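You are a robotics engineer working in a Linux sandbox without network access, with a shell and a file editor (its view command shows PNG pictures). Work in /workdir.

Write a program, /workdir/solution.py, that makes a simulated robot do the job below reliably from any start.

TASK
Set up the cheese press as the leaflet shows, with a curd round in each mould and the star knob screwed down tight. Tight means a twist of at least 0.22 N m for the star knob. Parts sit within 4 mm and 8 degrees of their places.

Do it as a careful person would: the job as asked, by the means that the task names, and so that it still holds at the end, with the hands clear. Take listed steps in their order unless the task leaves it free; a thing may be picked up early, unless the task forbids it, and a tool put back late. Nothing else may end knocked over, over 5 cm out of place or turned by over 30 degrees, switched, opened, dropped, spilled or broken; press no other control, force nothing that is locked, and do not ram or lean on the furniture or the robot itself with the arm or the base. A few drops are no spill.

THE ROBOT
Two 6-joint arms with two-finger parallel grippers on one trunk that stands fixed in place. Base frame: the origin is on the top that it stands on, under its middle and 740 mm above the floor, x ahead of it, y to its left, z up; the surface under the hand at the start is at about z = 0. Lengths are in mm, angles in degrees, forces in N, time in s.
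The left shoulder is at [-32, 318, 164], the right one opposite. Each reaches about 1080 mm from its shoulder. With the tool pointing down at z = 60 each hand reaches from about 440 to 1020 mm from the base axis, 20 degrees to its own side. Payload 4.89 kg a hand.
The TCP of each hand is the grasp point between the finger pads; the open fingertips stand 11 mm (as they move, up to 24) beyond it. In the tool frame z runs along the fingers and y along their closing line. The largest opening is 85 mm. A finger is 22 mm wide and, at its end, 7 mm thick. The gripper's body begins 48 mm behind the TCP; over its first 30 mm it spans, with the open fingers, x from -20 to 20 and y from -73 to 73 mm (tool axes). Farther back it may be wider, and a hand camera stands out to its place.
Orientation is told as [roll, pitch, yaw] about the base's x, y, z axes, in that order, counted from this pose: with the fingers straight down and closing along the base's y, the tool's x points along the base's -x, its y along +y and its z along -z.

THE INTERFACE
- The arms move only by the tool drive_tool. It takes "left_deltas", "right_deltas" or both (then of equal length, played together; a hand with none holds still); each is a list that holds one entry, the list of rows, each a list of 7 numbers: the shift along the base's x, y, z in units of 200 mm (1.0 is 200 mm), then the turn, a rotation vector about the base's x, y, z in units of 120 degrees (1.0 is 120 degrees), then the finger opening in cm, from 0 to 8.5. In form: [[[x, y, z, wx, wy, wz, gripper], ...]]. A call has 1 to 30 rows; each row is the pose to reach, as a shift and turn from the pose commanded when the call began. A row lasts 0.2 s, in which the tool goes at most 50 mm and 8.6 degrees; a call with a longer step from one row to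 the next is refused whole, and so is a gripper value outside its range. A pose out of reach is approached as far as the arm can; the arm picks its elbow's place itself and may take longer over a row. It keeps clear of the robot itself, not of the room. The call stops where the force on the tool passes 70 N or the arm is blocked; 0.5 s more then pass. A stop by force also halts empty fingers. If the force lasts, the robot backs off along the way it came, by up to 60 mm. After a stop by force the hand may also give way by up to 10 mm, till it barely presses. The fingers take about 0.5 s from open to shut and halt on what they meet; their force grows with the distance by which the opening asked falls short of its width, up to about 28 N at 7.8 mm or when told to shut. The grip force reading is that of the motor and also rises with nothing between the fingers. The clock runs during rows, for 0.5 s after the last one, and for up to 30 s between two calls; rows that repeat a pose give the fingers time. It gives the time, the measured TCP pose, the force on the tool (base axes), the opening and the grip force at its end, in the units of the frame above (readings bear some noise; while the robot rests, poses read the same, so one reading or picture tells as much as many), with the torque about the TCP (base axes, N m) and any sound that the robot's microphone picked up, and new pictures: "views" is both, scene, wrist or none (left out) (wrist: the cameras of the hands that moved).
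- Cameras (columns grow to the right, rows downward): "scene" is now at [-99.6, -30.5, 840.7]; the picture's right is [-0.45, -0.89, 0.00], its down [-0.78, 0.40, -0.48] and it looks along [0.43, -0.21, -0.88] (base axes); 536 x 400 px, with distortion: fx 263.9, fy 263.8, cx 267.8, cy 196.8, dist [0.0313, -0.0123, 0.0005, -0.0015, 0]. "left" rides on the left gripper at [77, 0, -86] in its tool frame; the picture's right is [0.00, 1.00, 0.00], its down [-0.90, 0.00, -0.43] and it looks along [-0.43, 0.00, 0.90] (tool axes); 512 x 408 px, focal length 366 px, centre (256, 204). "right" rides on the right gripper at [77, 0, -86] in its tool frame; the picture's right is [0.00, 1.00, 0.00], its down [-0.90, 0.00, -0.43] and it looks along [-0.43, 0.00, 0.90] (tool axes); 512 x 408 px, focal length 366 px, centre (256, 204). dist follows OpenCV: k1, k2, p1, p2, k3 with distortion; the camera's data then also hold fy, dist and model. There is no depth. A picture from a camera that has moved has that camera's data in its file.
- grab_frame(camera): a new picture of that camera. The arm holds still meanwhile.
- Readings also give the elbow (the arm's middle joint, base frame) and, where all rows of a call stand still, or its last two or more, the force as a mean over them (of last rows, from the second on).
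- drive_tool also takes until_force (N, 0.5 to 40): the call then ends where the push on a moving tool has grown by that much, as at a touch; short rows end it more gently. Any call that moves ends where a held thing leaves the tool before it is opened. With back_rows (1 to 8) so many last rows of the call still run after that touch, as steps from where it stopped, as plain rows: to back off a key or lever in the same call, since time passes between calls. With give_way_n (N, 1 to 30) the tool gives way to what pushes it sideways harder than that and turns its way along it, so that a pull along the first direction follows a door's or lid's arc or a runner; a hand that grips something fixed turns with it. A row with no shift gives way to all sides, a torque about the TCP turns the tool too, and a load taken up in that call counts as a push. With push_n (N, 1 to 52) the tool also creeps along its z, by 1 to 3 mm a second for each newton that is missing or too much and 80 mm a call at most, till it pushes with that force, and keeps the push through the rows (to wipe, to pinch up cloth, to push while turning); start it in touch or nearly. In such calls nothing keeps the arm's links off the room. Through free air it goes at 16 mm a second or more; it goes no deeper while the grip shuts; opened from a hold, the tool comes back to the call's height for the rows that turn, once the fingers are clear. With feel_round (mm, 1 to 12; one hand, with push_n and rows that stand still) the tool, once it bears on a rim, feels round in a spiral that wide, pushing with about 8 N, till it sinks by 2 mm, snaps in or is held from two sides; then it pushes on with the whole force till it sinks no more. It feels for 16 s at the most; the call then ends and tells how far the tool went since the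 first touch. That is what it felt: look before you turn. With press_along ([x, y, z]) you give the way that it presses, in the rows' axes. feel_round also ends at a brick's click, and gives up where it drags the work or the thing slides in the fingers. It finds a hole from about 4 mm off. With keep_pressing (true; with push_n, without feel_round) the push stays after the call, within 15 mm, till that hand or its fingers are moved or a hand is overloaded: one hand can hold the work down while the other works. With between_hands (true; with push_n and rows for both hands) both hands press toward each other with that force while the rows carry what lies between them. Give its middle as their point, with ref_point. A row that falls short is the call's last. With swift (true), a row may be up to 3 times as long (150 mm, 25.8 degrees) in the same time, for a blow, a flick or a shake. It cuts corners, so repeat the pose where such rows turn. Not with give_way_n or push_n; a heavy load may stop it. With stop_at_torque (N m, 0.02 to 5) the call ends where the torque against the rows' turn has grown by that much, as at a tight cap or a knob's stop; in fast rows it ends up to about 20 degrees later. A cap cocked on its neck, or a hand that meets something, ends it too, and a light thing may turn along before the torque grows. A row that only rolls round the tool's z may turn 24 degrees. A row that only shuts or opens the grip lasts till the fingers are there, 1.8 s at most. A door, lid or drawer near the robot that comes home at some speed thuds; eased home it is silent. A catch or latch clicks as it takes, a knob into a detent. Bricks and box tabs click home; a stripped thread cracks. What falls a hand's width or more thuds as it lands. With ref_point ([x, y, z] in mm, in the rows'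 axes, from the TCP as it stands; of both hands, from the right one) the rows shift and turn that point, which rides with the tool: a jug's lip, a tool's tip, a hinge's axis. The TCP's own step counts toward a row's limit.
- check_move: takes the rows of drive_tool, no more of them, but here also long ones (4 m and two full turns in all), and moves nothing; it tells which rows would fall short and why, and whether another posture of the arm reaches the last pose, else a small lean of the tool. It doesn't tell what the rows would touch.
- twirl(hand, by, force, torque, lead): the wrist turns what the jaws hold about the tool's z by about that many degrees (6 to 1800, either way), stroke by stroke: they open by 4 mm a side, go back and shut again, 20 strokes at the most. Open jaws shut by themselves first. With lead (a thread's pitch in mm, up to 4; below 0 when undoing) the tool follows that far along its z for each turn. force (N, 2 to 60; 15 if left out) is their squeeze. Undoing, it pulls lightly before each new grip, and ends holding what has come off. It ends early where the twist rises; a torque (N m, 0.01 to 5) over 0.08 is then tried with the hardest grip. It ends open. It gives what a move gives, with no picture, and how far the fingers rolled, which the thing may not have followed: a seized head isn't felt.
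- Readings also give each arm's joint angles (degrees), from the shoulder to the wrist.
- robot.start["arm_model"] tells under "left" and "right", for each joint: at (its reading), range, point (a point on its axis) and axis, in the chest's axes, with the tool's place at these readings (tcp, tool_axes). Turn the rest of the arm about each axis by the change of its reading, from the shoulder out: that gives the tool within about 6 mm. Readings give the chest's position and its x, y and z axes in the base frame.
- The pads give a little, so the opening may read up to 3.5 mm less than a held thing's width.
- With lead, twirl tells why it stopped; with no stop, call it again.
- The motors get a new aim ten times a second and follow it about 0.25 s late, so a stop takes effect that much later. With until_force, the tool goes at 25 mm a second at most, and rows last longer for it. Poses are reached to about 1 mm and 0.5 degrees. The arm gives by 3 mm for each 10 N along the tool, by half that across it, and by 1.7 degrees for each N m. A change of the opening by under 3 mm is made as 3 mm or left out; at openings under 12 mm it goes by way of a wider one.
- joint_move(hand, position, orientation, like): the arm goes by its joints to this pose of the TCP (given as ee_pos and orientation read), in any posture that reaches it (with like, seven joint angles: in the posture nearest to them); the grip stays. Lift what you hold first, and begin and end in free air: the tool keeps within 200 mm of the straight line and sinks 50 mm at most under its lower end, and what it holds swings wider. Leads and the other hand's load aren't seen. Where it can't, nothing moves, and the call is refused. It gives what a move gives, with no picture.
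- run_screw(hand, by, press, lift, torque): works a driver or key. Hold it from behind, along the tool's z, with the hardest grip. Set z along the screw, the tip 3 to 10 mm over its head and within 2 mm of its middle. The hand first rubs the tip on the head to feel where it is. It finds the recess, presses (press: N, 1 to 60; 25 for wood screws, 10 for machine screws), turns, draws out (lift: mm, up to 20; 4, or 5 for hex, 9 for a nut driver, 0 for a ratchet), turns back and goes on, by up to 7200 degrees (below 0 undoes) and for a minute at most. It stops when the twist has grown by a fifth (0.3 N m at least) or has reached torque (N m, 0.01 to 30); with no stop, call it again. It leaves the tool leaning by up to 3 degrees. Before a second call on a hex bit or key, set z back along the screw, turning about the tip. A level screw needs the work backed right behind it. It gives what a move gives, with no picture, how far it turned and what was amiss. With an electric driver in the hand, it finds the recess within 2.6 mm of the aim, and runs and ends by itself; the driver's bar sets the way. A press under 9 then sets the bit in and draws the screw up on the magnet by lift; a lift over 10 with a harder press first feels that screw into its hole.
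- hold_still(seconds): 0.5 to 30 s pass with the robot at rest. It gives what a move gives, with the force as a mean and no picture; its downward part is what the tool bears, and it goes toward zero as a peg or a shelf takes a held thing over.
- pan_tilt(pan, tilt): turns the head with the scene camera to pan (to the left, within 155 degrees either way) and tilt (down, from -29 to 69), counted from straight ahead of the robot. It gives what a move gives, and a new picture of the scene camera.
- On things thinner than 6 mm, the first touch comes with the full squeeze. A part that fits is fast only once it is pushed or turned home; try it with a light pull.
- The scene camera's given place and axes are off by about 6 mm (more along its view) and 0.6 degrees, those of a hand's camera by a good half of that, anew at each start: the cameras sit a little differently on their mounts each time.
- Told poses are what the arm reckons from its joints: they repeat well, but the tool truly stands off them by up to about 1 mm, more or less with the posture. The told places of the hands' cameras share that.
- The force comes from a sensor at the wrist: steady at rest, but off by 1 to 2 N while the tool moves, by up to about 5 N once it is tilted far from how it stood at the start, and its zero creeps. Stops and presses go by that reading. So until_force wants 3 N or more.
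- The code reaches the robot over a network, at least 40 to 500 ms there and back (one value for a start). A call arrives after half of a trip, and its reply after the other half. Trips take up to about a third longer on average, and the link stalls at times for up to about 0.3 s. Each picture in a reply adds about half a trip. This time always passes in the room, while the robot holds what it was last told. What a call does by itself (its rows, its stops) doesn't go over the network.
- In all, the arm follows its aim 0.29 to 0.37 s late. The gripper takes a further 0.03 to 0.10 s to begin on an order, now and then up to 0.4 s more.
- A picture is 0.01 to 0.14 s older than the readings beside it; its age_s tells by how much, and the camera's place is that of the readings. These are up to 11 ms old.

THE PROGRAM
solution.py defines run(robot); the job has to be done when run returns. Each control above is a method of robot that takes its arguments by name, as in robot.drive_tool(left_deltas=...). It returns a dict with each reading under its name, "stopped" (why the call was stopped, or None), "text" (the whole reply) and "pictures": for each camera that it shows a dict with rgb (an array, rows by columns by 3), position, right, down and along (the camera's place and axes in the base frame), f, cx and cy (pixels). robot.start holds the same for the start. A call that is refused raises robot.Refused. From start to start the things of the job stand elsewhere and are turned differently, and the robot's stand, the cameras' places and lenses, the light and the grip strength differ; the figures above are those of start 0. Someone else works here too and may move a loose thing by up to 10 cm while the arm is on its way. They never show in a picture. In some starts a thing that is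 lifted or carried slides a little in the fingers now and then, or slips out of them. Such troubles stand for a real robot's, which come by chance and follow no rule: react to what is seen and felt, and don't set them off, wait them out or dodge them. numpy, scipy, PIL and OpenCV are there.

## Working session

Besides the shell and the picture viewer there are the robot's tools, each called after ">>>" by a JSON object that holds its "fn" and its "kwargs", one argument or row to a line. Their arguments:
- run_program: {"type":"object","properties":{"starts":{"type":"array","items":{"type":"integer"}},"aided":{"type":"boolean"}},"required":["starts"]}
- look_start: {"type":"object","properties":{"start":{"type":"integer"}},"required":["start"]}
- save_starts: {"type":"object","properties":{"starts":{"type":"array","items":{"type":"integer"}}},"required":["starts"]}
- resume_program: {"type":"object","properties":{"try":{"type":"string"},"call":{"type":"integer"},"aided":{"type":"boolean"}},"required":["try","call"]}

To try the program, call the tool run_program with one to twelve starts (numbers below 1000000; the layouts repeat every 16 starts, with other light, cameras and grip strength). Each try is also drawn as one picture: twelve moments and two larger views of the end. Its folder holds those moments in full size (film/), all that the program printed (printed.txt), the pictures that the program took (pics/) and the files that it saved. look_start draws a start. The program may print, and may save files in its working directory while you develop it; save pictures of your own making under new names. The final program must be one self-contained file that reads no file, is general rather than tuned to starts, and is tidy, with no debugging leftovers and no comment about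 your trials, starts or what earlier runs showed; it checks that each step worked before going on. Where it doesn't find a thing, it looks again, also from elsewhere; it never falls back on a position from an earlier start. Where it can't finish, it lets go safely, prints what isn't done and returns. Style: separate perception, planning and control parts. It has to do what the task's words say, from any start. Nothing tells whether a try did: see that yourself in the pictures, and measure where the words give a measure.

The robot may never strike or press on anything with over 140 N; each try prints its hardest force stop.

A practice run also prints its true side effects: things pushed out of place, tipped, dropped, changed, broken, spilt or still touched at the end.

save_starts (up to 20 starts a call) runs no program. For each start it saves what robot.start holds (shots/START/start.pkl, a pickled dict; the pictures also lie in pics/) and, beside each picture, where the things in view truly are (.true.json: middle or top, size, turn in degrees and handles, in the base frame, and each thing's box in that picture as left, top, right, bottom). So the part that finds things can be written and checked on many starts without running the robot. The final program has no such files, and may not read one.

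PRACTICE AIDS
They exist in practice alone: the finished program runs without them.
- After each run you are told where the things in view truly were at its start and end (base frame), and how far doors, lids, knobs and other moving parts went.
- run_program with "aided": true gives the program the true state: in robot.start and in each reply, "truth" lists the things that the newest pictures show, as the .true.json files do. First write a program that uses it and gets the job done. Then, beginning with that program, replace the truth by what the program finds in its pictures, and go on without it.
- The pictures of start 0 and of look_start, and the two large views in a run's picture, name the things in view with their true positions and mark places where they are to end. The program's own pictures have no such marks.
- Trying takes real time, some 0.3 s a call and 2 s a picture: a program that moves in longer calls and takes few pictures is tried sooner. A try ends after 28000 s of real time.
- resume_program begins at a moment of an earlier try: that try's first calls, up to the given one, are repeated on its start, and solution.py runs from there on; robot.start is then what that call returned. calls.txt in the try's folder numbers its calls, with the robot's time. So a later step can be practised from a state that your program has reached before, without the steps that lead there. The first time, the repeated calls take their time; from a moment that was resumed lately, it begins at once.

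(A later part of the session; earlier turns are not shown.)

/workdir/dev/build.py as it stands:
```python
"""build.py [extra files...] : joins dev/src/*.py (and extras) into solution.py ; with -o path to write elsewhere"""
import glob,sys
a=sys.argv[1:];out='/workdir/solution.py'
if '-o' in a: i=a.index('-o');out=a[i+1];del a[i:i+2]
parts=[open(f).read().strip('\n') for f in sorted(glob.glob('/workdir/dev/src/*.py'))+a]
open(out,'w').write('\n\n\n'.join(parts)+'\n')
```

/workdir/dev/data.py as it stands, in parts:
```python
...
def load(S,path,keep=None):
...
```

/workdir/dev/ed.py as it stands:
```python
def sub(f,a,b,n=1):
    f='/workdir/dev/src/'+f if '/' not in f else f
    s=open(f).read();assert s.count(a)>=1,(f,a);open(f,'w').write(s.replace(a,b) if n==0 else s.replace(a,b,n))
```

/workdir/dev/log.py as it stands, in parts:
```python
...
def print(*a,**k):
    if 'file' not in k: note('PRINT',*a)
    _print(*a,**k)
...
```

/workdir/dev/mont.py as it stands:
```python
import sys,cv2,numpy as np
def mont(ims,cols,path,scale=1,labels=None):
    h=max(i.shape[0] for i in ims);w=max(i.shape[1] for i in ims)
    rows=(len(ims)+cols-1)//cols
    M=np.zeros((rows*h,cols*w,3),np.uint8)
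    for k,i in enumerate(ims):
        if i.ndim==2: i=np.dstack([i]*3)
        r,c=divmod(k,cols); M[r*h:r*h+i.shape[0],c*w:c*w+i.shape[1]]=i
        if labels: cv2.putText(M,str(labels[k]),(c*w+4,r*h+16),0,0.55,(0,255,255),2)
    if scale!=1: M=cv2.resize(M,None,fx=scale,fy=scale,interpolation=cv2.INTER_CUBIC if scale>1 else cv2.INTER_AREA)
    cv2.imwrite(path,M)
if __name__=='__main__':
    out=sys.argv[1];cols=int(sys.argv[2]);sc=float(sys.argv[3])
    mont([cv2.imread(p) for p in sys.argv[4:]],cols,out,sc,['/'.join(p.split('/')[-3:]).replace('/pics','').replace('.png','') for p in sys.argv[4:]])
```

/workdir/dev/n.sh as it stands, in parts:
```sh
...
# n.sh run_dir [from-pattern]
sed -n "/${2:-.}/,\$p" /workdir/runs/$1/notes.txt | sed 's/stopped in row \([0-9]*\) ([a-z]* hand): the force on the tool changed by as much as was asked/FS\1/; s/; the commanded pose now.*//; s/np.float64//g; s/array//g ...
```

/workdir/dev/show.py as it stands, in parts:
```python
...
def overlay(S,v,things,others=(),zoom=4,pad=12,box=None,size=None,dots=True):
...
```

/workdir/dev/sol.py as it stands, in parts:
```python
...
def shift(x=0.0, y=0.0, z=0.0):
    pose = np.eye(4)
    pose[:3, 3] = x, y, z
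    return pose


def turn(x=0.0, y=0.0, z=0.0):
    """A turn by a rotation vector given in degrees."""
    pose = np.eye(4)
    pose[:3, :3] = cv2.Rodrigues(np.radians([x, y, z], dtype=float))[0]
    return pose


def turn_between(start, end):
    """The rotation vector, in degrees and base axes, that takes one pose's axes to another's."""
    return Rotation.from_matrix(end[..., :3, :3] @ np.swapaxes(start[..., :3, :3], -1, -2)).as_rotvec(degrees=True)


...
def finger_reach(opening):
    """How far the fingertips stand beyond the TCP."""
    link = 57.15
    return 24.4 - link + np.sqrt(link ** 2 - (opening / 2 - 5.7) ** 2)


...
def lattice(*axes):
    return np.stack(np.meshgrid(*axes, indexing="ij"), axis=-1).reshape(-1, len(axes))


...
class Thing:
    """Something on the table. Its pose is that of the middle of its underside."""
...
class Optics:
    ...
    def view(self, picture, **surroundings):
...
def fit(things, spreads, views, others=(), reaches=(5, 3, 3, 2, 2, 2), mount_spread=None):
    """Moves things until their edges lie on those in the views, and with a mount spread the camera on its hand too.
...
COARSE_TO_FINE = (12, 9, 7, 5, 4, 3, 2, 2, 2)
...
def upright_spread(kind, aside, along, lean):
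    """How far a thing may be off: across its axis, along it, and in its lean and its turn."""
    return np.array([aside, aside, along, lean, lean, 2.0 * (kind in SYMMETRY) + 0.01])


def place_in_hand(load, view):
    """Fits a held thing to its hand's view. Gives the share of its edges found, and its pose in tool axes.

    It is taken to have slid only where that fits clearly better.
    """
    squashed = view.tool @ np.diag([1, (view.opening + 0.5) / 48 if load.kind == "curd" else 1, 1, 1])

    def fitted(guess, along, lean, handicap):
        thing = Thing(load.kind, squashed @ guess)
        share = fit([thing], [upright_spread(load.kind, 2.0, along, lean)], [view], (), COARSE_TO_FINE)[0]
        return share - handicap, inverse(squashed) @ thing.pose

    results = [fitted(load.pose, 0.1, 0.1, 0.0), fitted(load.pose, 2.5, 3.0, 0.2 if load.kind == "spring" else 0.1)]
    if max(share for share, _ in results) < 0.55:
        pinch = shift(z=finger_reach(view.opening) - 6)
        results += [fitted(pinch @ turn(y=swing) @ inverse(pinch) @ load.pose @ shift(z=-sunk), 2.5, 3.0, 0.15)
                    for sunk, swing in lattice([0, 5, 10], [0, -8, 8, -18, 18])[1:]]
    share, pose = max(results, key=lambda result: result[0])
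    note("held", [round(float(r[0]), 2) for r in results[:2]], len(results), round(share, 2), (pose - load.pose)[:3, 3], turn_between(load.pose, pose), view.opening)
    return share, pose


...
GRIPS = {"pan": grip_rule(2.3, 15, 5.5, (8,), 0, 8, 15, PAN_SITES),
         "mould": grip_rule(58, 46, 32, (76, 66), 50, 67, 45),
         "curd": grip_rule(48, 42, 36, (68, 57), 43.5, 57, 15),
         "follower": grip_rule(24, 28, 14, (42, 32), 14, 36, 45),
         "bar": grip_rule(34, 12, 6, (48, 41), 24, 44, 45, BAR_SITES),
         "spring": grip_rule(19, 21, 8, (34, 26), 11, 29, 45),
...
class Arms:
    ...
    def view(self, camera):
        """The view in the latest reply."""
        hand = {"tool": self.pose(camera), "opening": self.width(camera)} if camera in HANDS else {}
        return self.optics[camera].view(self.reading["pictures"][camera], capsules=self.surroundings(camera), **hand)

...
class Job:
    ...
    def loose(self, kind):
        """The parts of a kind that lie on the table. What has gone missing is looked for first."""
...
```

View /workdir/view/a.png

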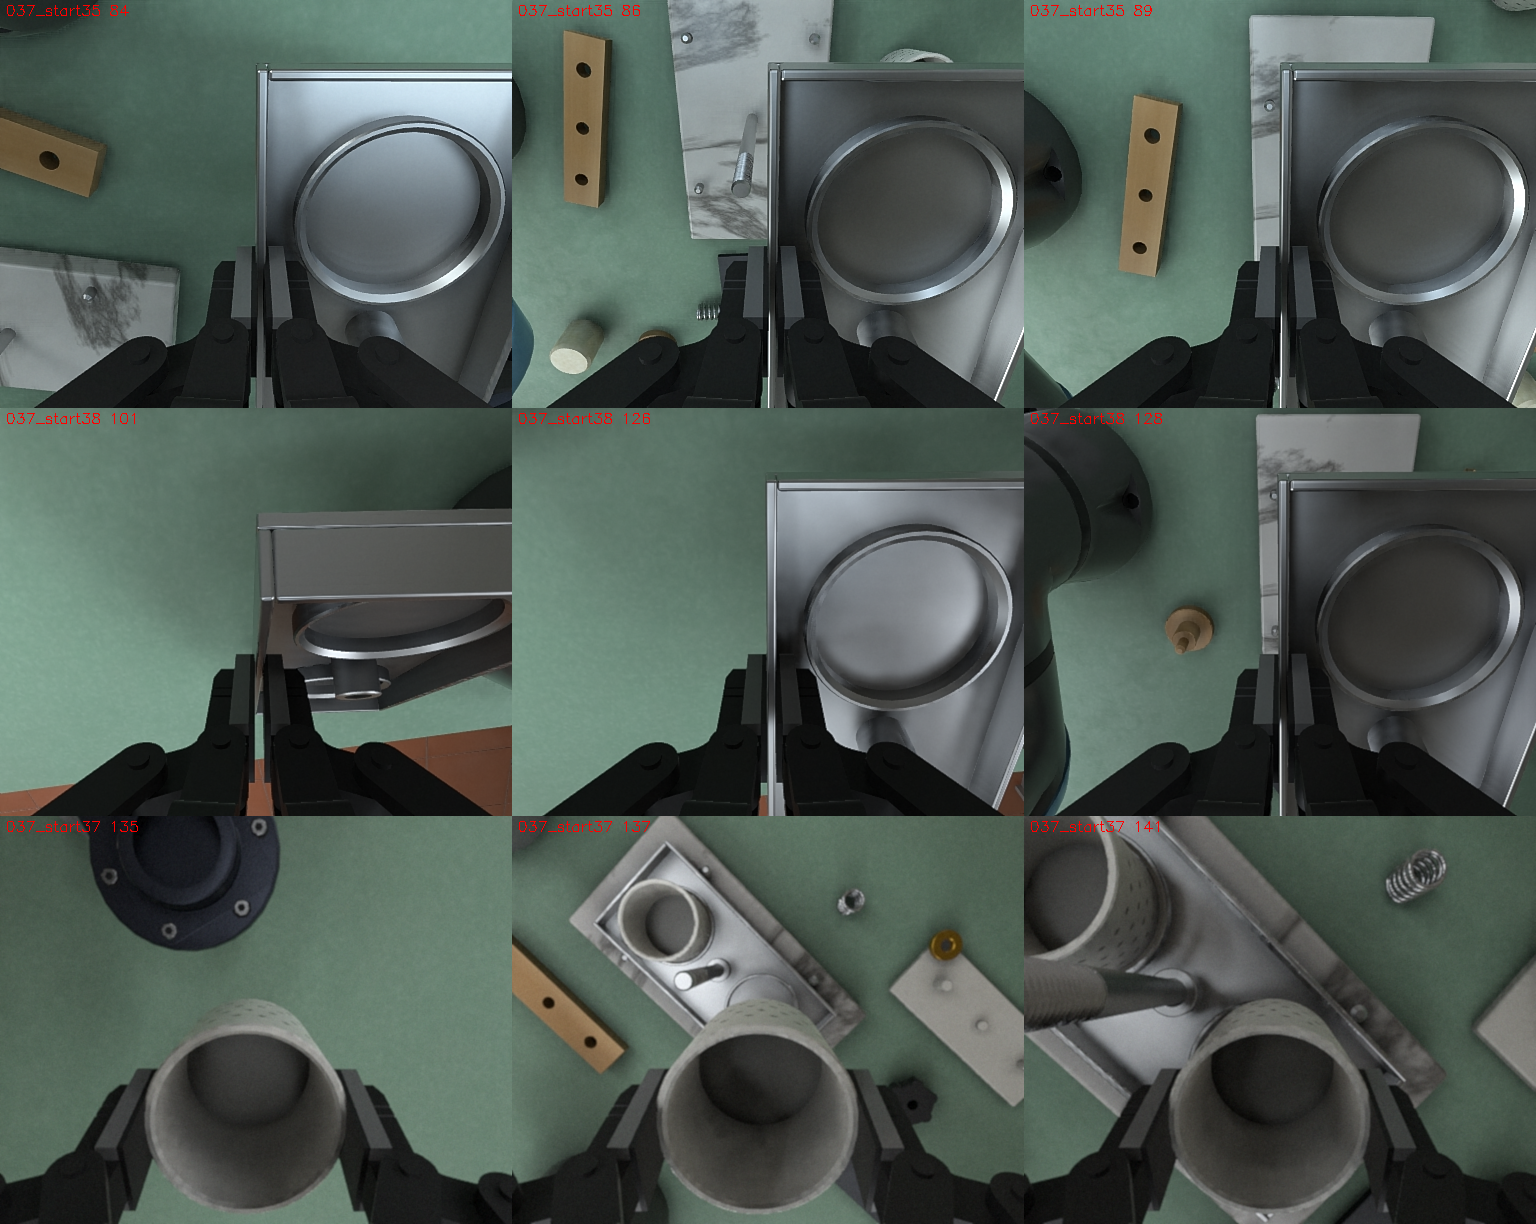

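```bash
cd /workdir/dev; export OMP_NUM_THREADS=1 OPENBLAS_NUM_THREADS=1
cat > t23.py <<'E'
"""t23.py run... : chains of in-hand fits; prints those that move a lot or fit badly"""
import sol as S,numpy as np,data,sys,os
from sol import *
np.set_printoptions(precision=1,suppress=True,linewidth=200)
last=[]
S.note=lambda *a:last.append(a)
tot=0;SH={}
for run in sys.argv[1:]:
    if not os.path.exists(f'/workdir/runs/{run}/log.pkl'): continue
    V=data.load(S,f'/workdir/runs/{run}/log.pkl',lambda l:l['tag'] in('check_load','take'));load=None
    for v in V:
        if v.tag=='take': load=None;continue
        if load is None: load=Thing(*v.log['load'][v.cam]);first=load.pose;k=0
        share,pose=place_in_hand(load,v);k+=1;tot+=1
        held=GRIPS[load.kind].width-7<v.opening and v.opening>1.2
        d=(pose-load.pose)[:3,3];t=turn_between(load.pose,pose)
        if held: SH.setdefault(load.kind,[]).append(share)
        if held and(np.abs(d).max()>2.2 or abs(d[2])>0.8 or np.abs(t).max()>1 or share<0.5) or not held and share>0.22: print(run,v.log['n'],k,load.kind,'' if held else 'EMPTY',f'{share:.2f}',last[-1][1],d,t,v.opening,flush=True)
        if share>0.25: load.pose=pose
print(tot,{k:np.percentile(s,[5,50]).round(2).tolist() for k,s in SH.items()})
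E
python3 build.py -o sol.py; R=$(cd ../runs; ls -d 037_* 021_* 019_*); (python3 t23.py $(echo "$R" | awk 'NR%2') > /tmp/a.txt 2>&1 & python3 t23.py $(echo "$R" | awk 'NR%2==0') > /tmp/b.txt 2>&1; wait); cat /tmp/a.txt /tmp/b.txt | sort -k4,4 -s | sed 's/  */ /g;s/\[ /[/g' > /tmp/held_old.txt; cat /tmp/held_old.txt
```

```text
381 {'pan': [0.55, 0.69], 'mould': [0.6, 0.72], 'curd': [0.14, 0.67], 'follower': [0.54, 0.68], 'bar': [0.76, 0.84], 'spring': [0.58, 0.73], 'washer': [0.81, 0.88], 'knob': [0.67, 0.75]}
415 {'pan': [0.5, 0.74], 'mould': [0.54, 0.72], 'curd': [0.58, 0.72], 'follower': [0.57, 0.7], 'bar': [0.81, 0.87], 'spring': [0.63, 0.75], 'washer': [0.83, 0.89], 'knob': [0.67, 0.74]}
019_start1 307 1 bar 0.76 [0.72, 0.76] [0.5 0.3 -1.3] [0.7 -0.1 -0. ] 34.0
037_start33 303 1 bar 0.72 [0.68, 0.72] [0.1 -0.6 -1.2] [-1.1 -0. 0.3] 34.0
037_start36 274 4 bar 0.76 [0.4, 0.76] [0.2 -0. 3.9] [0.3 -1. -0.1] 34.0
019_start0 159 1 curd 0.61 [0.38, 0.61] [-1.7 -0.3 2.9] [0.3 0.1 0. ] 42.5
019_start10 176 1 curd 0.63 [0.56, 0.63] [2.5 -1.1 1.9] [1.3 4. 0. ] 43.2
019_start3 179 2 curd 0.49 [0.48, 0.49] [0.8 0.5 1.1] [-0.1 0.2 0. ] 42.4
021_start12 146 1 curd 0.63 [0.5, 0.63] [-0.4 -0.9 2.2] [-0.2 0.2 -0. ] 42.1
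021_start12 167 1 curd 0.62 [0.45, 0.62] [-0.4 0.5 2.1] [-0.2 0.3 -0. ] 42.1
021_start15 143 1 curd 0.66 [0.58, 0.66] [-0.8 -0.5 2.2] [-0. 0.4 0. ] 41.8
037_start35 186 1 curd EMPTY 0.72 [0.72, 0.7] [-0.5 -1.2 -0.1] [0. 0.1 0. ] 38.0
037_start35 188 2 curd EMPTY 0.76 [0.76, 0.67] [-0.5 0.3 -0.1] [0. 0. 0.] 38.0
037_start35 191 3 curd EMPTY 0.67 [0.65, 0.67] [0.9 -0.4 -1.8] [-0.1 0.3 0. ] 38.0
037_start37 212 1 curd EMPTY 0.68 [0.68, 0.57] [-0.7 0.7 -0. ] [0. 0. 0.] 40.5
037_start37 214 2 curd EMPTY 0.79 [0.79, 0.7] [-0.2 -1. -0. ] [-0. 0.1 0. ] 40.5
037_start37 217 3 curd EMPTY 0.82 [0.82, 0.71] [0.2 -0.1 -0. ] [0. 0. 0.] 40.5
019_start1 170 1 curd EMPTY 0.71 [0.71, 0.71] [-0.2 -0.1 -0.1] [0.1 -0. -0. ] 39.6
019_start1 172 2 curd EMPTY 0.66 [0.41, 0.66] [-1.2 0.7 6.2] [-0.4 -0.8 -0. ] 39.6
019_start1 175 3 curd EMPTY 0.80 [0.8, 0.7] [-0.1 -0.1 0. ] [-0. 0. -0.] 39.6
019_start1 194 1 curd 0.54 [0.52, 0.54] [-0.7 -0.5 -1.8] [0.9 -0.2 0. ] 41.7
019_start1 214 2 curd 0.65 [0.63, 0.65] [0.6 0.3 0.8] [-0.8 1.2 -0. ] 41.7
019_start14 148 1 curd 0.12 [0.12, 0.04] [-0.5 1.3 -0. ] [0. 0. 0.] 41.2
021_start17 160 1 curd 0.16 [0.16, 0.05] [0.5 -0.5 0. ] [-0. -0. -0.] 42.6
021_start17 177 1 curd EMPTY 0.56 [0.56, 0.51] [-0.5 -1.4 -0. ] [0. -0. 0.] 39.9
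021_start17 179 2 curd EMPTY 0.58 [0.58, 0.49] [0.6 1.1 -0. ] [0. 0. 0.] 39.9
021_start17 182 3 curd EMPTY 0.63 [0.63, 0.55] [-0.3 0.4 -0. ] [0. -0. 0.] 39.9
021_start7 152 1 curd 0.58 [0.52, 0.58] [-0.6 0. 1.7] [-0.2 0.5 0. ] 42.0
037_start33 167 1 curd 0.11 [0.11, 0.03] [-1.3 -0.4 -0. ] [-0. 0. 0.] 47.6
037_start33 186 1 curd 0.09 [0.09, 0.05] [-2.5 -1.7 0. ] [0. -0. -0.] 44.0
037_start33 227 1 curd 0.09 [0.09, 0.02] [-0.8 -1. -0. ] [-0. -0. -0.] 47.6
037_start33 243 1 curd 0.59 [0.53, 0.59] [-0.9 -0.6 0.5] [-0. -1.5 -0. ] 43.6
037_start38 192 1 curd EMPTY 0.71 [0.71, 0.65] [-1.1 0.8 -0.1] [0. 0.1 0. ] 40.3
037_start38 194 2 curd EMPTY 0.70 [0.7, 0.63] [-0.4 -0. -0.1] [0. 0. 0.] 40.3
037_start38 197 3 curd EMPTY 0.75 [0.75, 0.68] [0.2 -0.3 -0.1] [0. 0.1 0. ] 40.3
037_start38 216 1 curd EMPTY 0.65 [0.65, 0.58] [-0.1 0.5 0.1] [0. 0. -0.] 39.7
037_start38 219 2 curd EMPTY 0.73 [0.73, 0.67] [-0.6 -0.8 0. ] [0. 0. -0.] 39.7
037_start38 222 3 curd EMPTY 0.74 [0.74, 0.67] [-0.4 -0.2 0. ] [-0. 0. -0.] 39.7
021_start15 209 3 follower 0.67 [0.66, 0.67] [0.6 -0.7 -1. ] [0.5 0. -0. ] 24.1
021_start6 317 2 follower 0.57 [0.54, 0.57] [1.9 0.7 -0.7] [-0.1 1.6 -0. ] 23.7
021_start8 183 1 follower 0.68 [0.62, 0.68] [0.5 -0.4 -2. ] [0.6 -0.4 0. ] 23.6
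037_start35 236 3 follower 0.68 [0.68, 0.68] [-0. 0.1 -1.1] [0.1 -0.1 -0. ] 23.5
037_start35 251 1 follower 0.64 [0.5, 0.64] [0.3 0.6 -0. ] [0.3 1.9 -0. ] 24.1
019_start1 258 3 follower 0.53 [0.53, 0.53] [0.9 -0.1 -1. ] [-0.1 0.2 0. ] 24.0
019_start4 223 1 follower 0.56 [0.54, 0.49] [1.1 -0.5 -0.7] [0.2 1.2 -0. ] 23.7
021_start17 220 2 follower 0.60 [0.45, 0.45] [0.4 0.2 4.3] [0.1 0.2 -0. ] 23.6
021_start20 189 1 follower 0.64 [0.62, 0.64] [1. -0.7 -0.1] [0.5 1.5 -0. ] 23.6
021_start7 194 1 follower 0.45 [0.29, 0.39] [0.1 0.1 -1. ] [0. -0.2 -0. ] 23.7
037_start36 205 1 follower 0.49 [0.41, 0.44] [0.3 0.7 0.3] [-0.4 2.7 0.1] 23.5
037_start36 207 2 follower 0.59 [0.57, 0.59] [-0.8 0.1 1.6] [0.7 -1. -0. ] 23.5
019_start0 303 1 knob 0.72 [0.72, 0.65] [-0.8 -0.3 0. ] [0. 0. -1.2] 45.1
019_start10 303 1 knob 0.72 [0.63, 0.72] [-0.8 1.9 0.8] [-2.9 0.9 -0. ] 45.5
019_start3 303 1 knob 0.69 [0.69, 0.64] [-0.7 -0.3 0. ] [0. 0. -1.1] 45.1
021_start12 293 1 knob 0.72 [0.72, 0.72] [-0.3 -0.1 -0.1] [-0.3 1.5 -0.1] 45.1
021_start15 287 1 knob 0.71 [0.71, 0.67] [-0.6 0.1 0. ] [-0. 0. 1.3] 45.4
021_start2 282 1 knob 0.70 [0.66, 0.7] [0.5 0.4 0.6] [-1.2 1.4 0.5] 45.2
037_start32 305 1 knob 0.63 [0.61, 0.63] [0.5 0.4 1.1] [0. 3.4 0.6] 45.2
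037_start32 325 3 knob 0.74 [0.74, 0.74] [0.5 0.3 0. ] [-1.3 1.4 -0.6] 45.6
037_start35 377 1 knob 0.74 [0.72, 0.74] [-0.3 0. 0.7] [0.1 1.2 -0.3] 45.2
037_start37 349 2 knob 0.68 [0.67, 0.68] [1.5 0.9 -0.9] [-1.9 1.7 0.1] 45.6
019_start4 328 1 knob 0.73 [0.67, 0.73] [-0.3 0.5 0.7] [-1. 2.1 -0.1] 45.3
021_start13 291 2 knob 0.69 [0.66, 0.69] [1.1 0.7 0.2] [-2.4 2.5 -0.5] 45.6
021_start17 303 1 knob 0.73 [0.73, 0.71] [-0.8 -0.5 -0. ] [0. -0. -1.1] 45.6
037_start36 337 1 knob 0.70 [0.7, 0.7] [-0.3 0.8 0.1] [-1.1 1.6 -0.1] 45.1
037_start35 140 1 mould 0.63 [0.59, 0.63] [-0.1 0.9 -1. ] [-0.1 -0.2 -0. ] 57.7
037_start37 137 2 mould 0.43 [0.41, 0.29] [-2.6 -3.8 -2.4] [4.9 -5.4 1.7] 57.1
037_start37 151 5 mould 0.39 [0.39, 0.37] [-0.4 1.2 -0. ] [-0. -0. -0.] 57.1
037_start37 163 7 mould 0.54 [0.45, 0.44] [2.3 5.3 3. ] [-5.2 2.7 -1.2] 57.1
037_start39 108 2 mould 0.76 [0.76, 0.67] [-2.6 0.1 -0. ] [0. -0. -0.] 58.0
019_start4 120 2 mould 0.57 [0.41, 0.33] [0.2 0.7 7.3] [-0.2 -0.5 -0. ] 57.3
021_start20 108 2 mould 0.74 [0.74, 0.45] [-3. 0.9 -0. ] [0. 0. -0.] 58.0
037_start33 148 3 mould 0.62 [0.55, 0.62] [-0.7 0.2 1.7] [0.1 0.4 -0. ] 58.0
037_start36 108 2 mould 0.58 [0.49, 0.45] [3. 0.8 0.4] [0.1 0.2 -0. ] 57.5
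037_start36 136 2 mould 0.79 [0.79, 0.41] [-2.7 0.5 -0. ] [0. -0. -0.] 57.5
021_start12 81 1 pan 0.63 [0.31, 0.26] [-3.6 -1.5 -5.1] [1.3 -9.8 0.3] 2.7
021_start12 84 2 pan 0.50 [0.45, 0.5] [0.6 1.3 -0.2] [-1.6 1.5 0.1] 2.7
021_start15 83 2 pan 0.57 [0.51, 0.47] [-1. 2. -4.2] [0.2 -3.7 -0.9] 2.9
021_start8 81 2 pan 0.47 [0.43, 0.47] [-0.5 1.2 -0. ] [-2.5 -1.7 0.5] 2.7
021_start8 84 3 pan 0.67 [0.56, 0.67] [1.4 -0.1 -0.1] [3.1 1.4 -0.6] 2.7
037_start35 86 2 pan 0.60 [0.46, 0.6] [-0.9 -1.8 -3.7] [0.9 -3.1 0.6] 2.9
037_start37 85 2 pan 0.46 [0.45, 0.46] [1. -0.1 2. ] [1. 1. -0.4] 2.7
037_start37 88 3 pan 0.65 [0.57, 0.65] [0.9 0.6 -2.2] [-1.2 -1.5 0.2] 2.7
037_start39 86 1 pan 0.55 [0.35, 0.3] [7.4 -1.1 10.1] [0.1 20.2 0.6] 3.1
019_start1 91 1 pan 0.65 [0.52, 0.54] [0.3 0.7 1.5] [-0.6 4. -0.2] 2.7
019_start14 85 1 pan 0.77 [0.69, 0.77] [0.5 -0.7 -1.6] [0.5 0. -0.3] 2.8
019_start4 80 1 pan 0.57 [0.25, 0.16] [4.3 2. 8. ] [-1. 16.2 -0.5] 3.2
021_start13 83 1 pan 0.66 [0.62, 0.66] [0.5 0.2 -1.4] [-0.4 0.1 -0.1] 2.9
021_start17 80 2 pan 0.56 [0.53, 0.56] [-0.4 -0.7 0.3] [3.7 0.2 0.3] 2.7
021_start20 86 1 pan 0.62 [0.33, 0.31] [4.2 -0.9 7.5] [-0.6 15.9 -0.3] 2.8
021_start7 90 1 pan 0.66 [0.38, 0.35] [4.9 0.3 10.3] [-1. 18.7 -0.4] 3.3
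021_start9 90 3 pan 0.74 [0.69, 0.74] [1.4 -0.6 -1.8] [0.6 -0.3 0.4] 2.9
037_start33 92 3 pan 0.69 [0.65, 0.69] [0.3 1.1 -1.6] [-1. 0.2 0.1] 3.2
037_start36 86 1 pan 0.62 [0.41, 0.31] [4.8 1.6 8. ] [-1.2 16.9 -0. ] 2.7
037_start38 101 1 pan 0.16 [0.16, 0.07] [0.5 0.4 -0. ] [0. 0. 0.2] 3.1
037_start38 128 2 pan 0.58 [0.46, 0.58] [1.6 0.7 -0.3] [-1.5 1.1 -0.1] 2.8
019_start3 261 1 spring 0.82 [0.82, 0.65] [-1.2 0.6 1. ] [-0. -0. 0.] 19.5
019_start3 267 3 spring 0.73 [0.73, 0.61] [-1.3 -0.6 1.3] [-0. 0. 0.] 19.5
021_start6 380 2 spring 0.69 [0.65, 0.69] [-2.7 0.2 3.7] [1.1 -0.5 0. ] 19.5
037_start35 337 1 spring 0.80 [0.8, 0.65] [-1.7 -0.3 1.6] [-0. -0. 0.] 19.7
019_start4 270 3 spring 0.58 [0.53, 0.51] [-8.2 -0.1 6.6] [0.7 -17.1 0.1] 19.6
037_start35 357 1 washer 0.83 [0.77, 0.83] [0.9 0.3 -0.7] [1.7 3.6 -0. ] 27.5
037_start38 318 1 washer 0.80 [0.8, 0.8] [1.5 0.2 -2.3] [0.2 2.8 0. ] 27.9
```

```bash
cd /workdir/runs; for r in 037_* 021_* 019_* 013_*; do [ -f $r/notes.txt ] && { echo -n "$r "; awk '/STEP pan/{c=1} c&&/plan pan/{p=$4" "$5" m"$8} c&&/grip \{\}/&&!g{g=1; match($0,/ z [0-9.]+/); z=substr($0,RSTART,RLENGTH); match($0,/ w [0-9.]+ [0-9.]+/); w=substr($0,RSTART,RLENGTH)} c&&/ held /{print p,z,w,$0; exit}' $r/notes.txt | sed 's/  */ /g; s/np.float64//g' | cut -c1-150; } ; done
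```

```text
037_start32 left 0 m53 z 29.9 w 2.7 23.6 89@240 held [0.74, 0.66] 2 0.74 [0.3 0.3 0. ] [ 0. -0. -0.1] 2.7
037_start33 left 0 m60 z 30.8 w 2.8 16.3 87@217 held [0.73, 0.68] 2 0.73 [ 0.2 -0.8 -0.1] [0. 0.1 0.1] 2.8
037_start35 left 0 m48 z 30.0 w 2.9 34.0 84@226 held [0.81, 0.71] 2 0.81 [ 0.3 -0.3 -0.1] [-0. 0. 0.] 2.9
037_start36 left 0 m56 z 30.0 w 2.7 37.1 86@213 held [0.41, 0.31] 16 0.62 [4.8 1.6 8. ] [-1.2 16.9 -0. ] 2.7
037_start37 left 0 m58 z 29.4 w 2.7 39.3 83@214 held [0.69, 0.57] 2 0.69 [ 0.4 1. -0. ] [-0. 0. 0.] 2.7
037_start38 left 0 m44 z 30.1 w 2.8 19.5 81@216 play {} z 126.2 F [-0.3, 0.3, -0.1] T [-0.05, -0.05, -0.02] w 0.0 19.1 stopped in row 8 (left hand): the held thin
037_start39 left 0 m51 z 30.2 w 2.8 16.4 86@222 held [0.35, 0.3] 16 0.55 [ 7.4 -1.1 10.1] [ 0.1 20.2 0.6] 3.1
037_start42 left 0 m55 z 29.5 w 2.9 16.5 82@198 held [0.72, 0.68] 2 0.72 [ 0.1 0.6 -0.1] [0. 0.1 0.6] 2.9
021_start12 left -15 m48 z 31.1 w 2.7 27.5 81@197 held [0.31, 0.26] 16 0.63 [-3.6 -1.5 -5.1] [ 1.3 -9.8 0.3] 2.7
021_start13 left 0 m60 z 30.1 w 2.9 34.9 83@229 held [0.62, 0.66] 2 0.66 [ 0.5 0.2 -1.4] [-0.4 0.1 -0.1] 2.9
021_start15 left 0 m61 z 30.6 w 2.9 38.9 80@202 held [0.79, 0.62] 2 0.79 [ 0.2 -1.6 -0.1] [0.1 0.1 0.4] 2.9
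021_start17 left 0 m62 z 30.4 w 2.7 30.8 78@203 held [0.55, 0.5] 16 0.55 [-0.1 0.3 0. ] [-0. -0.1 -0.1] 2.7
021_start2 left 0 m61 z 29.1 w 2.9 31.5 83@215 held [0.78, 0.68] 2 0.78 [ 0.1 -0.7 -0.1] [-0. 0. 0.1] 2.9
021_start20 left 0 m58 z 30.5 w 2.8 31.3 86@216 held [0.33, 0.31] 16 0.62 [ 4.2 -0.9 7.5] [-0.6 15.9 -0.3] 2.8
021_start27 right 0 m54 z 30.0 w 2.8 27.5 84@201 play {} z 152.6 F [-0.2, -0.2, 0.0] T [0.01, -0.02, -0.02] w 0.0 25.5 stopped in row 7 (right hand): the held thi
021_start6 left 0 m42 z 30.1 w 2.7 18.6 185@581 play {} z 134.8 F [-0.1, -0.4, -0.6] T [0.07, -0.03, -0.01] w 0.0 18.1 stopped in row 8 (left hand): the held thi
021_start7 left 0 m49 z 29.8 w 2.7 25.2 90@240 held [0.38, 0.35] 16 0.66 [ 4.9 0.3 10.3] [-1. 18.7 -0.4] 3.3
021_start8 left 0 m61 z 29.8 w 2.7 25.1 79@223 held [0.72, 0.63] 2 0.72 [-0.2 -0.5 0. ] [0. 0. 0.1] 2.7
021_start9 left 0 m63 z 29.7 w 2.9 40.2 85@233 held [0.74, 0.74] 2 0.74 [ 0.5 0.8 -0.1] [-0.1 0.1 -0.2] 2.9
019_start0 left 0 m53 z 30.2 w 2.9 23.7 88@224 held [0.86, 0.7] 2 0.86 [ 0.7 1.2 -0. ] [ 0. -0. -0.4] 2.9
019_start1 left 0 m60 z 29.5 w 2.7 19.5 91@222 held [0.52, 0.54] 16 0.65 [0.3 0.7 1.5] [-0.6 4. -0.2] 2.7
019_start10 right 0 m57 z 29.8 w 2.9 40.7 96@207 held [0.77, 0.69] 2 0.77 [-0.4 -0.2 0. ] [0. 0. 0.2] 2.9
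019_start14 left 0 m59 z 29.7 w 2.8 38.6 85@209 held [0.69, 0.77] 2 0.77 [ 0.5 -0.7 -1.6] [ 0.5 0. -0.3] 2.8
019_start3 left 0 m65 z 30.0 w 2.7 23.1 94@252 held [0.84, 0.71] 2 0.84 [ 1. 1.8 -0.1] [-0. 0. -0.6] 2.7
019_start4 left 0 m57 z 30.6 w 2.8 17.3 80@197 held [0.25, 0.16] 16 0.57 [4.3 2. 8. ] [-1. 16.2 -0.5] 3.2
013_start11 right 0 m54 z 29.7 w 2.8 15.6 85@209 held 0.5 0.79 [ 0.4 0.8 -1.3] [ 0.5 -0. -0.2] 2.8
013_start13 left 0 m62 z 29.8 w 2.9 34.4 86@281 held 0.52 0.8 [ 0.7 -0.1 -1. ] [-0.3 0.5 -0. ] 2.9
013_start2 left 0 m61 z 29.7 w 2.9 32.0 84@242 held 0.66 0.78 [ 0.4 -1. -1.4] [ 0.6 0.1 -0. ] 2.9
013_start4 013_start5 013_start8 left 0 m61 z 30.3 w 2.7 25.3 79@221 held 0.34 0.73 [ 0.3 -0.9 -0.1] [ 0.2 -0.3 -0.1] 2.7
```

```bash
cd /workdir/dev; export OMP_NUM_THREADS=1 OPENBLAS_NUM_THREADS=1
python3 - <<'E'
from ed import sub
sub('16_stock.py','''    def fitted(guess, along, lean, handicap):
        thing = Thing(load.kind, squashed @ guess)
        share = fit([thing], [upright_spread(load.kind, 2.0, along, lean)], [view], (), COARSE_TO_FINE)[0]
        return share - handicap, inverse(squashed) @ thing.pose

    results = [fitted(load.pose, 0.1, 0.1, 0.0), fitted(load.pose, 2.5, 3.0, 0.2 if load.kind == "spring" else 0.1)]
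    if max(share for share, _ in results) < 0.55:
        pinch = shift(z=finger_reach(view.opening) - 6)
        results += [fitted(pinch @ turn(y=swing) @ inverse(pinch) @ load.pose @ shift(z=-sunk), 2.5, 3.0, 0.15)
                    for sunk, swing in lattice([0, 5, 10], [0, -8, 8, -18, 18])[1:]]
''','''    firm, loose = upright_spread(load.kind, 2.0, 0.1, 0.1), upright_spread(load.kind, 2.0, 2.5, 3.0)
    loose[3:5] *= 0.1 + 0.9 * np.abs(load.pose[1, :2])  # it can only swing about the closing line

    def fitted(guess, spread, handicap, reaches=COARSE_TO_FINE):
        thing = Thing(load.kind, squashed @ guess)
        return fit([thing], [spread], [view], (), reaches)[0] - handicap, inverse(squashed) @ thing.pose

    results = [fitted(load.pose, spread, handicap, reaches) for reaches in (COARSE_TO_FINE[3:], COARSE_TO_FINE)
               for spread, handicap in ((firm, 0.0), (loose, 0.2 if load.kind == "spring" else 0.1))]
    if max(share for share, _ in results) < 0.55:
        pinch = shift(z=finger_reach(view.opening) - 6)
        results += [fitted(pinch @ turn(y=swing) @ inverse(pinch) @ load.pose @ shift(z=-sunk), loose, 0.15)
                    for sunk, swing in lattice([0, 5, 10], [0, -8, 8, -18, 18])[1:]]
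''')
sub('16_stock.py','for r in results[:2]]','for r in results[:4]]')
s=open('t23.py').read().replace("GRIPS[load.kind].width-7<v.opening","GRIPS[load.kind].width-(12 if load.kind=='curd' else 7)<v.opening")
open('t23.py','w').write(s)
E
python3 build.py -o sol.py; R=$(cd ../runs; ls -d 037_* 021_* 019_*); (python3 t23.py $(echo "$R" | awk 'NR%2') > /tmp/a.txt 2>&1 & python3 t23.py $(echo "$R" | awk 'NR%2==0') > /tmp/b.txt 2>&1; wait); cat /tmp/a.txt /tmp/b.txt | sort -k4,4 -s | sed 's/  */ /g;s/\[ /[/g;s/start//' > /tmp/held_new.txt; cat /tmp/held_new.txt
```

```text
415 {'pan': [0.51, 0.73], 'mould': [0.59, 0.73], 'curd': [0.57, 0.72], 'follower': [0.62, 0.7], 'bar': [0.81, 0.87], 'spring': [0.64, 0.74], 'washer': [0.83, 0.89], 'knob': [0.65, 0.74]}
381 {'pan': [0.57, 0.73], 'mould': [0.61, 0.72], 'curd': [0.14, 0.68], 'follower': [0.58, 0.68], 'bar': [0.77, 0.85], 'spring': [0.59, 0.73], 'washer': [0.82, 0.89], 'knob': [0.66, 0.73]}
019_1 307 1 bar 0.77 [0.72, 0.77, 0.72, 0.76] [0.1 0.5 -0.9] [0. -0.3 -0.1] 34.0
037_33 303 1 bar 0.72 [0.64, 0.72, 0.68, 0.72] [0.1 -0.8 -1.2] [-0. -0.1 0.3] 34.0
037_36 274 4 bar 0.76 [0.39, 0.48, 0.4, 0.76] [0.2 0.1 3.9] [0. -1. -0.1] 34.0
019_0 159 1 curd 0.62 [0.4, 0.62, 0.38, 0.62] [-1.6 -0.3 2.9] [0.2 0.1 0. ] 42.5
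019_10 176 1 curd 0.57 [0.34, 0.57, 0.56, 0.57] [2. -0.5 2.3] [0.3 3.9 0. ] 43.2
021_12 146 1 curd 0.63 [0.49, 0.63, 0.5, 0.63] [-0.4 -0.9 2.2] [-0.1 0.2 -0. ] 42.1
021_12 167 1 curd 0.62 [0.47, 0.61, 0.45, 0.62] [-0.4 0.4 2.1] [-0.1 0.3 -0. ] 42.1
021_15 143 1 curd 0.66 [0.57, 0.66, 0.58, 0.66] [-0.8 -0.5 2.2] [-0. 0.4 0. ] 41.8
037_35 191 3 curd 0.67 [0.64, 0.67, 0.65, 0.67] [0.9 -0.4 -1.8] [-0. 0.3 0. ] 38.0
019_1 155 1 curd 0.14 [0.14, 0.03, 0.12, 0.06] [0.7 0.4 -0. ] [-0. -0. -0.] 40.5
019_1 172 2 curd 0.66 [0.39, 0.29, 0.41, 0.66] [-1.1 0.5 6.2] [-0.1 -0.8 -0. ] 39.6
019_1 194 1 curd 0.55 [0.39, 0.55, 0.52, 0.55] [-0.4 -0.1 -2. ] [0.3 -0.1 0. ] 41.7
019_1 214 2 curd 0.65 [0.61, 0.65, 0.63, 0.65] [0.7 -0. 0.7] [-0.3 1.3 -0. ] 41.7
019_14 148 1 curd 0.14 [0.14, 0.03, 0.12, 0.04] [-0.1 1. -0. ] [0. -0. 0.] 41.2
021_17 160 1 curd 0.16 [0.13, 0.03, 0.16, 0.05] [0.5 -0.5 0. ] [-0. -0. -0.] 42.6
021_7 152 1 curd 0.59 [0.5, 0.59, 0.52, 0.59] [-0.6 -0. 1.7] [-0.1 0.5 0. ] 42.0
037_33 167 1 curd 0.11 [0.09, 0.01, 0.11, 0.02] [-1.3 -0.4 -0. ] [-0. 0. 0.] 47.6
037_33 186 1 curd 0.12 [0.12, 0.01, 0.09, 0.04] [0.2 -0.7 -0. ] [-0. 0. 0.] 44.0
037_33 227 1 curd 0.09 [0.06, 0.01, 0.09, 0.02] [-0.8 -1. -0. ] [-0. -0. -0.] 47.6
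037_33 243 1 curd 0.59 [0.57, 0.59, 0.53, 0.59] [-0.9 -0.6 0.5] [-0. -1.6 -0. ] 43.6
021_15 204 1 follower 0.61 [0.6, 0.61, 0.56, 0.47] [0.4 -0.7 -1.2] [0.4 -0.2 -0. ] 24.1
021_6 315 1 follower 0.64 [0.58, 0.64, 0.55, 0.6] [1.1 0.6 -1.8] [-0.1 0.1 -0. ] 23.7
021_8 183 1 follower 0.69 [0.67, 0.68, 0.62, 0.69] [0.5 -0.3 -2. ] [0.4 -0.3 0. ] 23.6
019_1 258 3 follower 0.53 [0.53, 0.53, 0.51, 0.52] [0.7 -0.2 -1.1] [-0. 0.3 0. ] 24.0
021_17 220 2 follower 0.60 [0.46, 0.42, 0.45, 0.45] [0.4 0.2 4.3] [0. 0.2 -0. ] 23.6
021_20 189 1 follower 0.63 [0.6, 0.51, 0.62, 0.63] [1. -0.6 -0. ] [0.4 1.6 -0. ] 23.6
021_20 208 1 follower 0.62 [0.59, 0.62, 0.62, 0.61] [1.1 -0.2 -0.4] [0.2 1.4 0. ] 24.0
021_15 287 1 knob 0.71 [0.67, 0.64, 0.71, 0.67] [-0.6 0.1 0. ] [-0. 0. 1.3] 45.4
021_2 282 1 knob 0.71 [0.66, 0.71, 0.66, 0.71] [0.5 0.1 0.5] [-0.3 1.5 0.8] 45.2
037_32 305 1 knob 0.66 [0.62, 0.66, 0.61, 0.64] [0.6 0.3 1. ] [-0.1 3.5 0.3] 45.2
037_35 377 1 knob 0.74 [0.73, 0.74, 0.72, 0.74] [-0.3 0.1 0.7] [0. 1.2 -0.3] 45.2
019_4 328 1 knob 0.70 [0.66, 0.7, 0.67, 0.7] [-0.3 0.2 0.7] [-0.2 2. 0.3] 45.3
021_17 303 1 knob 0.73 [0.69, 0.66, 0.73, 0.65] [-0.8 -0.5 -0. ] [0. -0. -1.1] 45.6
037_37 137 2 mould 0.41 [0.41, 0.31, 0.41, 0.26] [0.2 -0.7 0.1] [0. 0. 0.] 57.1
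037_37 141 3 mould 0.52 [0.39, 0.29, 0.4, 0.35] [2.1 1.4 1. ] [0.1 0.4 0. ] 57.1
037_37 163 7 mould 0.61 [0.49, 0.57, 0.5, 0.61] [-2.2 0. -0.5] [-0.1 -2.7 -0.1] 57.1
037_39 108 2 mould 0.76 [0.28, 0.28, 0.76, 0.68] [-2.6 0.1 -0. ] [0. -0. -0.] 58.0
019_4 120 2 mould 0.57 [0.3, 0.23, 0.41, 0.33] [0.2 0.6 7.3] [-0.1 -0.6 -0. ] 57.3
021_20 108 2 mould 0.74 [0.33, 0.24, 0.74, 0.43] [-3.1 0.9 -0. ] [0. 0. -0.] 58.0
037_33 148 3 mould 0.62 [0.55, 0.61, 0.56, 0.62] [-0.4 -0.2 1.7] [0. 0.4 -0. ] 58.0
037_36 108 2 mould 0.59 [0.47, 0.37, 0.49, 0.44] [3. 0.9 0.4] [0.1 0.2 -0. ] 57.5
037_36 136 2 mould 0.79 [0.34, 0.26, 0.79, 0.42] [-2.7 0.5 -0. ] [0. -0. -0.] 57.5
021_12 81 1 pan 0.63 [0.3, 0.2, 0.31, 0.26] [-3.5 -1.6 -4.8] [0.5 -9.6 0.5] 2.7
021_12 84 2 pan 0.51 [0.4, 0.29, 0.47, 0.51] [0.7 1.4 -0.7] [-0.2 1.5 -0.4] 2.7
021_15 83 2 pan 0.54 [0.5, 0.44, 0.51, 0.51] [-1. 1.9 -4.3] [-0.1 -3.6 -0.8] 2.9
021_8 81 2 pan 0.44 [0.39, 0.31, 0.43, 0.44] [-0.7 1.2 -0.6] [-0.2 -2.9 0.1] 2.7
021_8 84 3 pan 0.64 [0.59, 0.54, 0.6, 0.64] [1.4 0.1 0.9] [0.3 2.5 -0.2] 2.7
037_35 86 2 pan 0.62 [0.45, 0.44, 0.46, 0.62] [-0.9 -1.9 -3.4] [0.1 -2.9 0.7] 2.9
037_37 85 2 pan 0.47 [0.36, 0.41, 0.45, 0.47] [1.1 -0.4 2.2] [0.1 1.4 0. ] 2.7
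037_39 86 1 pan 0.55 [0.36, 0.26, 0.35, 0.3] [7.5 -1.1 10.1] [0.1 20.2 0.6] 3.1
019_1 91 1 pan 0.65 [0.52, 0.53, 0.52, 0.49] [0.3 0.6 1.7] [-0.2 4. -0.2] 2.7
019_14 85 1 pan 0.77 [0.69, 0.75, 0.69, 0.77] [0.4 -0.7 -1.5] [0.2 -0. -0.2] 2.8
019_4 80 1 pan 0.59 [0.25, 0.14, 0.25, 0.17] [4.2 1.9 8.2] [-0.6 16.3 -0.6] 3.2
021_13 83 1 pan 0.66 [0.62, 0.66, 0.62, 0.65] [0.4 0.1 -1.3] [-0.2 0.1 -0.1] 2.9
021_17 80 2 pan 0.67 [0.38, 0.39, 0.51, 0.67] [-0.3 0. -1.9] [-0.2 0.1 0.6] 2.7
021_20 86 1 pan 0.62 [0.31, 0.24, 0.33, 0.27] [4.2 -0.9 7.6] [-0.3 15.9 -0.3] 2.8
021_7 90 1 pan 0.61 [0.37, 0.28, 0.38, 0.3] [4.7 0.1 10.6] [-0.5 18.6 -0.5] 3.3
021_9 90 3 pan 0.73 [0.61, 0.52, 0.69, 0.73] [1.3 -0.6 -1.6] [0.3 -0.3 0.4] 2.9
037_33 89 2 pan 0.64 [0.53, 0.46, 0.61, 0.64] [-0.4 1.2 -1.2] [-0.1 -0.5 -0.1] 3.2
037_36 86 1 pan 0.63 [0.39, 0.29, 0.41, 0.3] [4.6 1.5 8.3] [-0.5 17. -0.2] 2.7
037_38 101 1 pan 0.16 [0.16, 0.06, 0.16, 0.06] [0.1 0.4 0. ] [0. -0. -0.1] 3.1
037_38 128 2 pan 0.57 [0.39, 0.29, 0.46, 0.57] [1.8 0.6 -0.8] [-0.3 1.2 -0.2] 2.8
019_3 261 1 spring 0.82 [0.79, 0.6, 0.82, 0.63] [-1.2 0.6 1. ] [-0. -0. 0.] 19.5
019_3 267 3 spring 0.74 [0.74, 0.53, 0.7, 0.52] [-0.7 -0.3 0.8] [0. 0. -0.] 19.5
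037_35 357 1 washer 0.83 [0.77, 0.82, 0.77, 0.83] [0.9 0.5 -0.8] [0.1 3.4 -0. ] 27.5
037_38 318 1 washer 0.80 [0.76, 0.8, 0.8, 0.8] [1.6 0.2 -2.3] [-0. 2.8 0. ] 27.9
```

```bash
cd /workdir/dev; export OMP_NUM_THREADS=1 OPENBLAS_NUM_THREADS=1
cat > t24.py <<'E'
"""t24.py run:n,n ... : the first fit of the chain overlaid on held views"""
import sol as S,numpy as np,data,sys,os,show
from sol import *
from mont import mont
S.note=lambda *a:None;ims=[]
for a in sys.argv[1:]:
    run,ns=a.split(':');ns=[int(n) for n in ns.split(',')]
    V=data.load(S,f'/workdir/runs/{run}/log.pkl',lambda l:l['n'] in ns)
    load=Thing(*V[0].log['load'][V[0].cam]);sh,pose=place_in_hand(load,V[0])
    for v in V: ims.append(show.overlay(S,v,[Thing(load.kind,v.tool@pose)],size=int(os.environ.get('Z',760)),pad=12))
mont(ims,int(os.environ.get('C',2)),'../view/a.png',1.0)
E
python3 t24.py 037_start35:84,86
```

```text
(no output)
```

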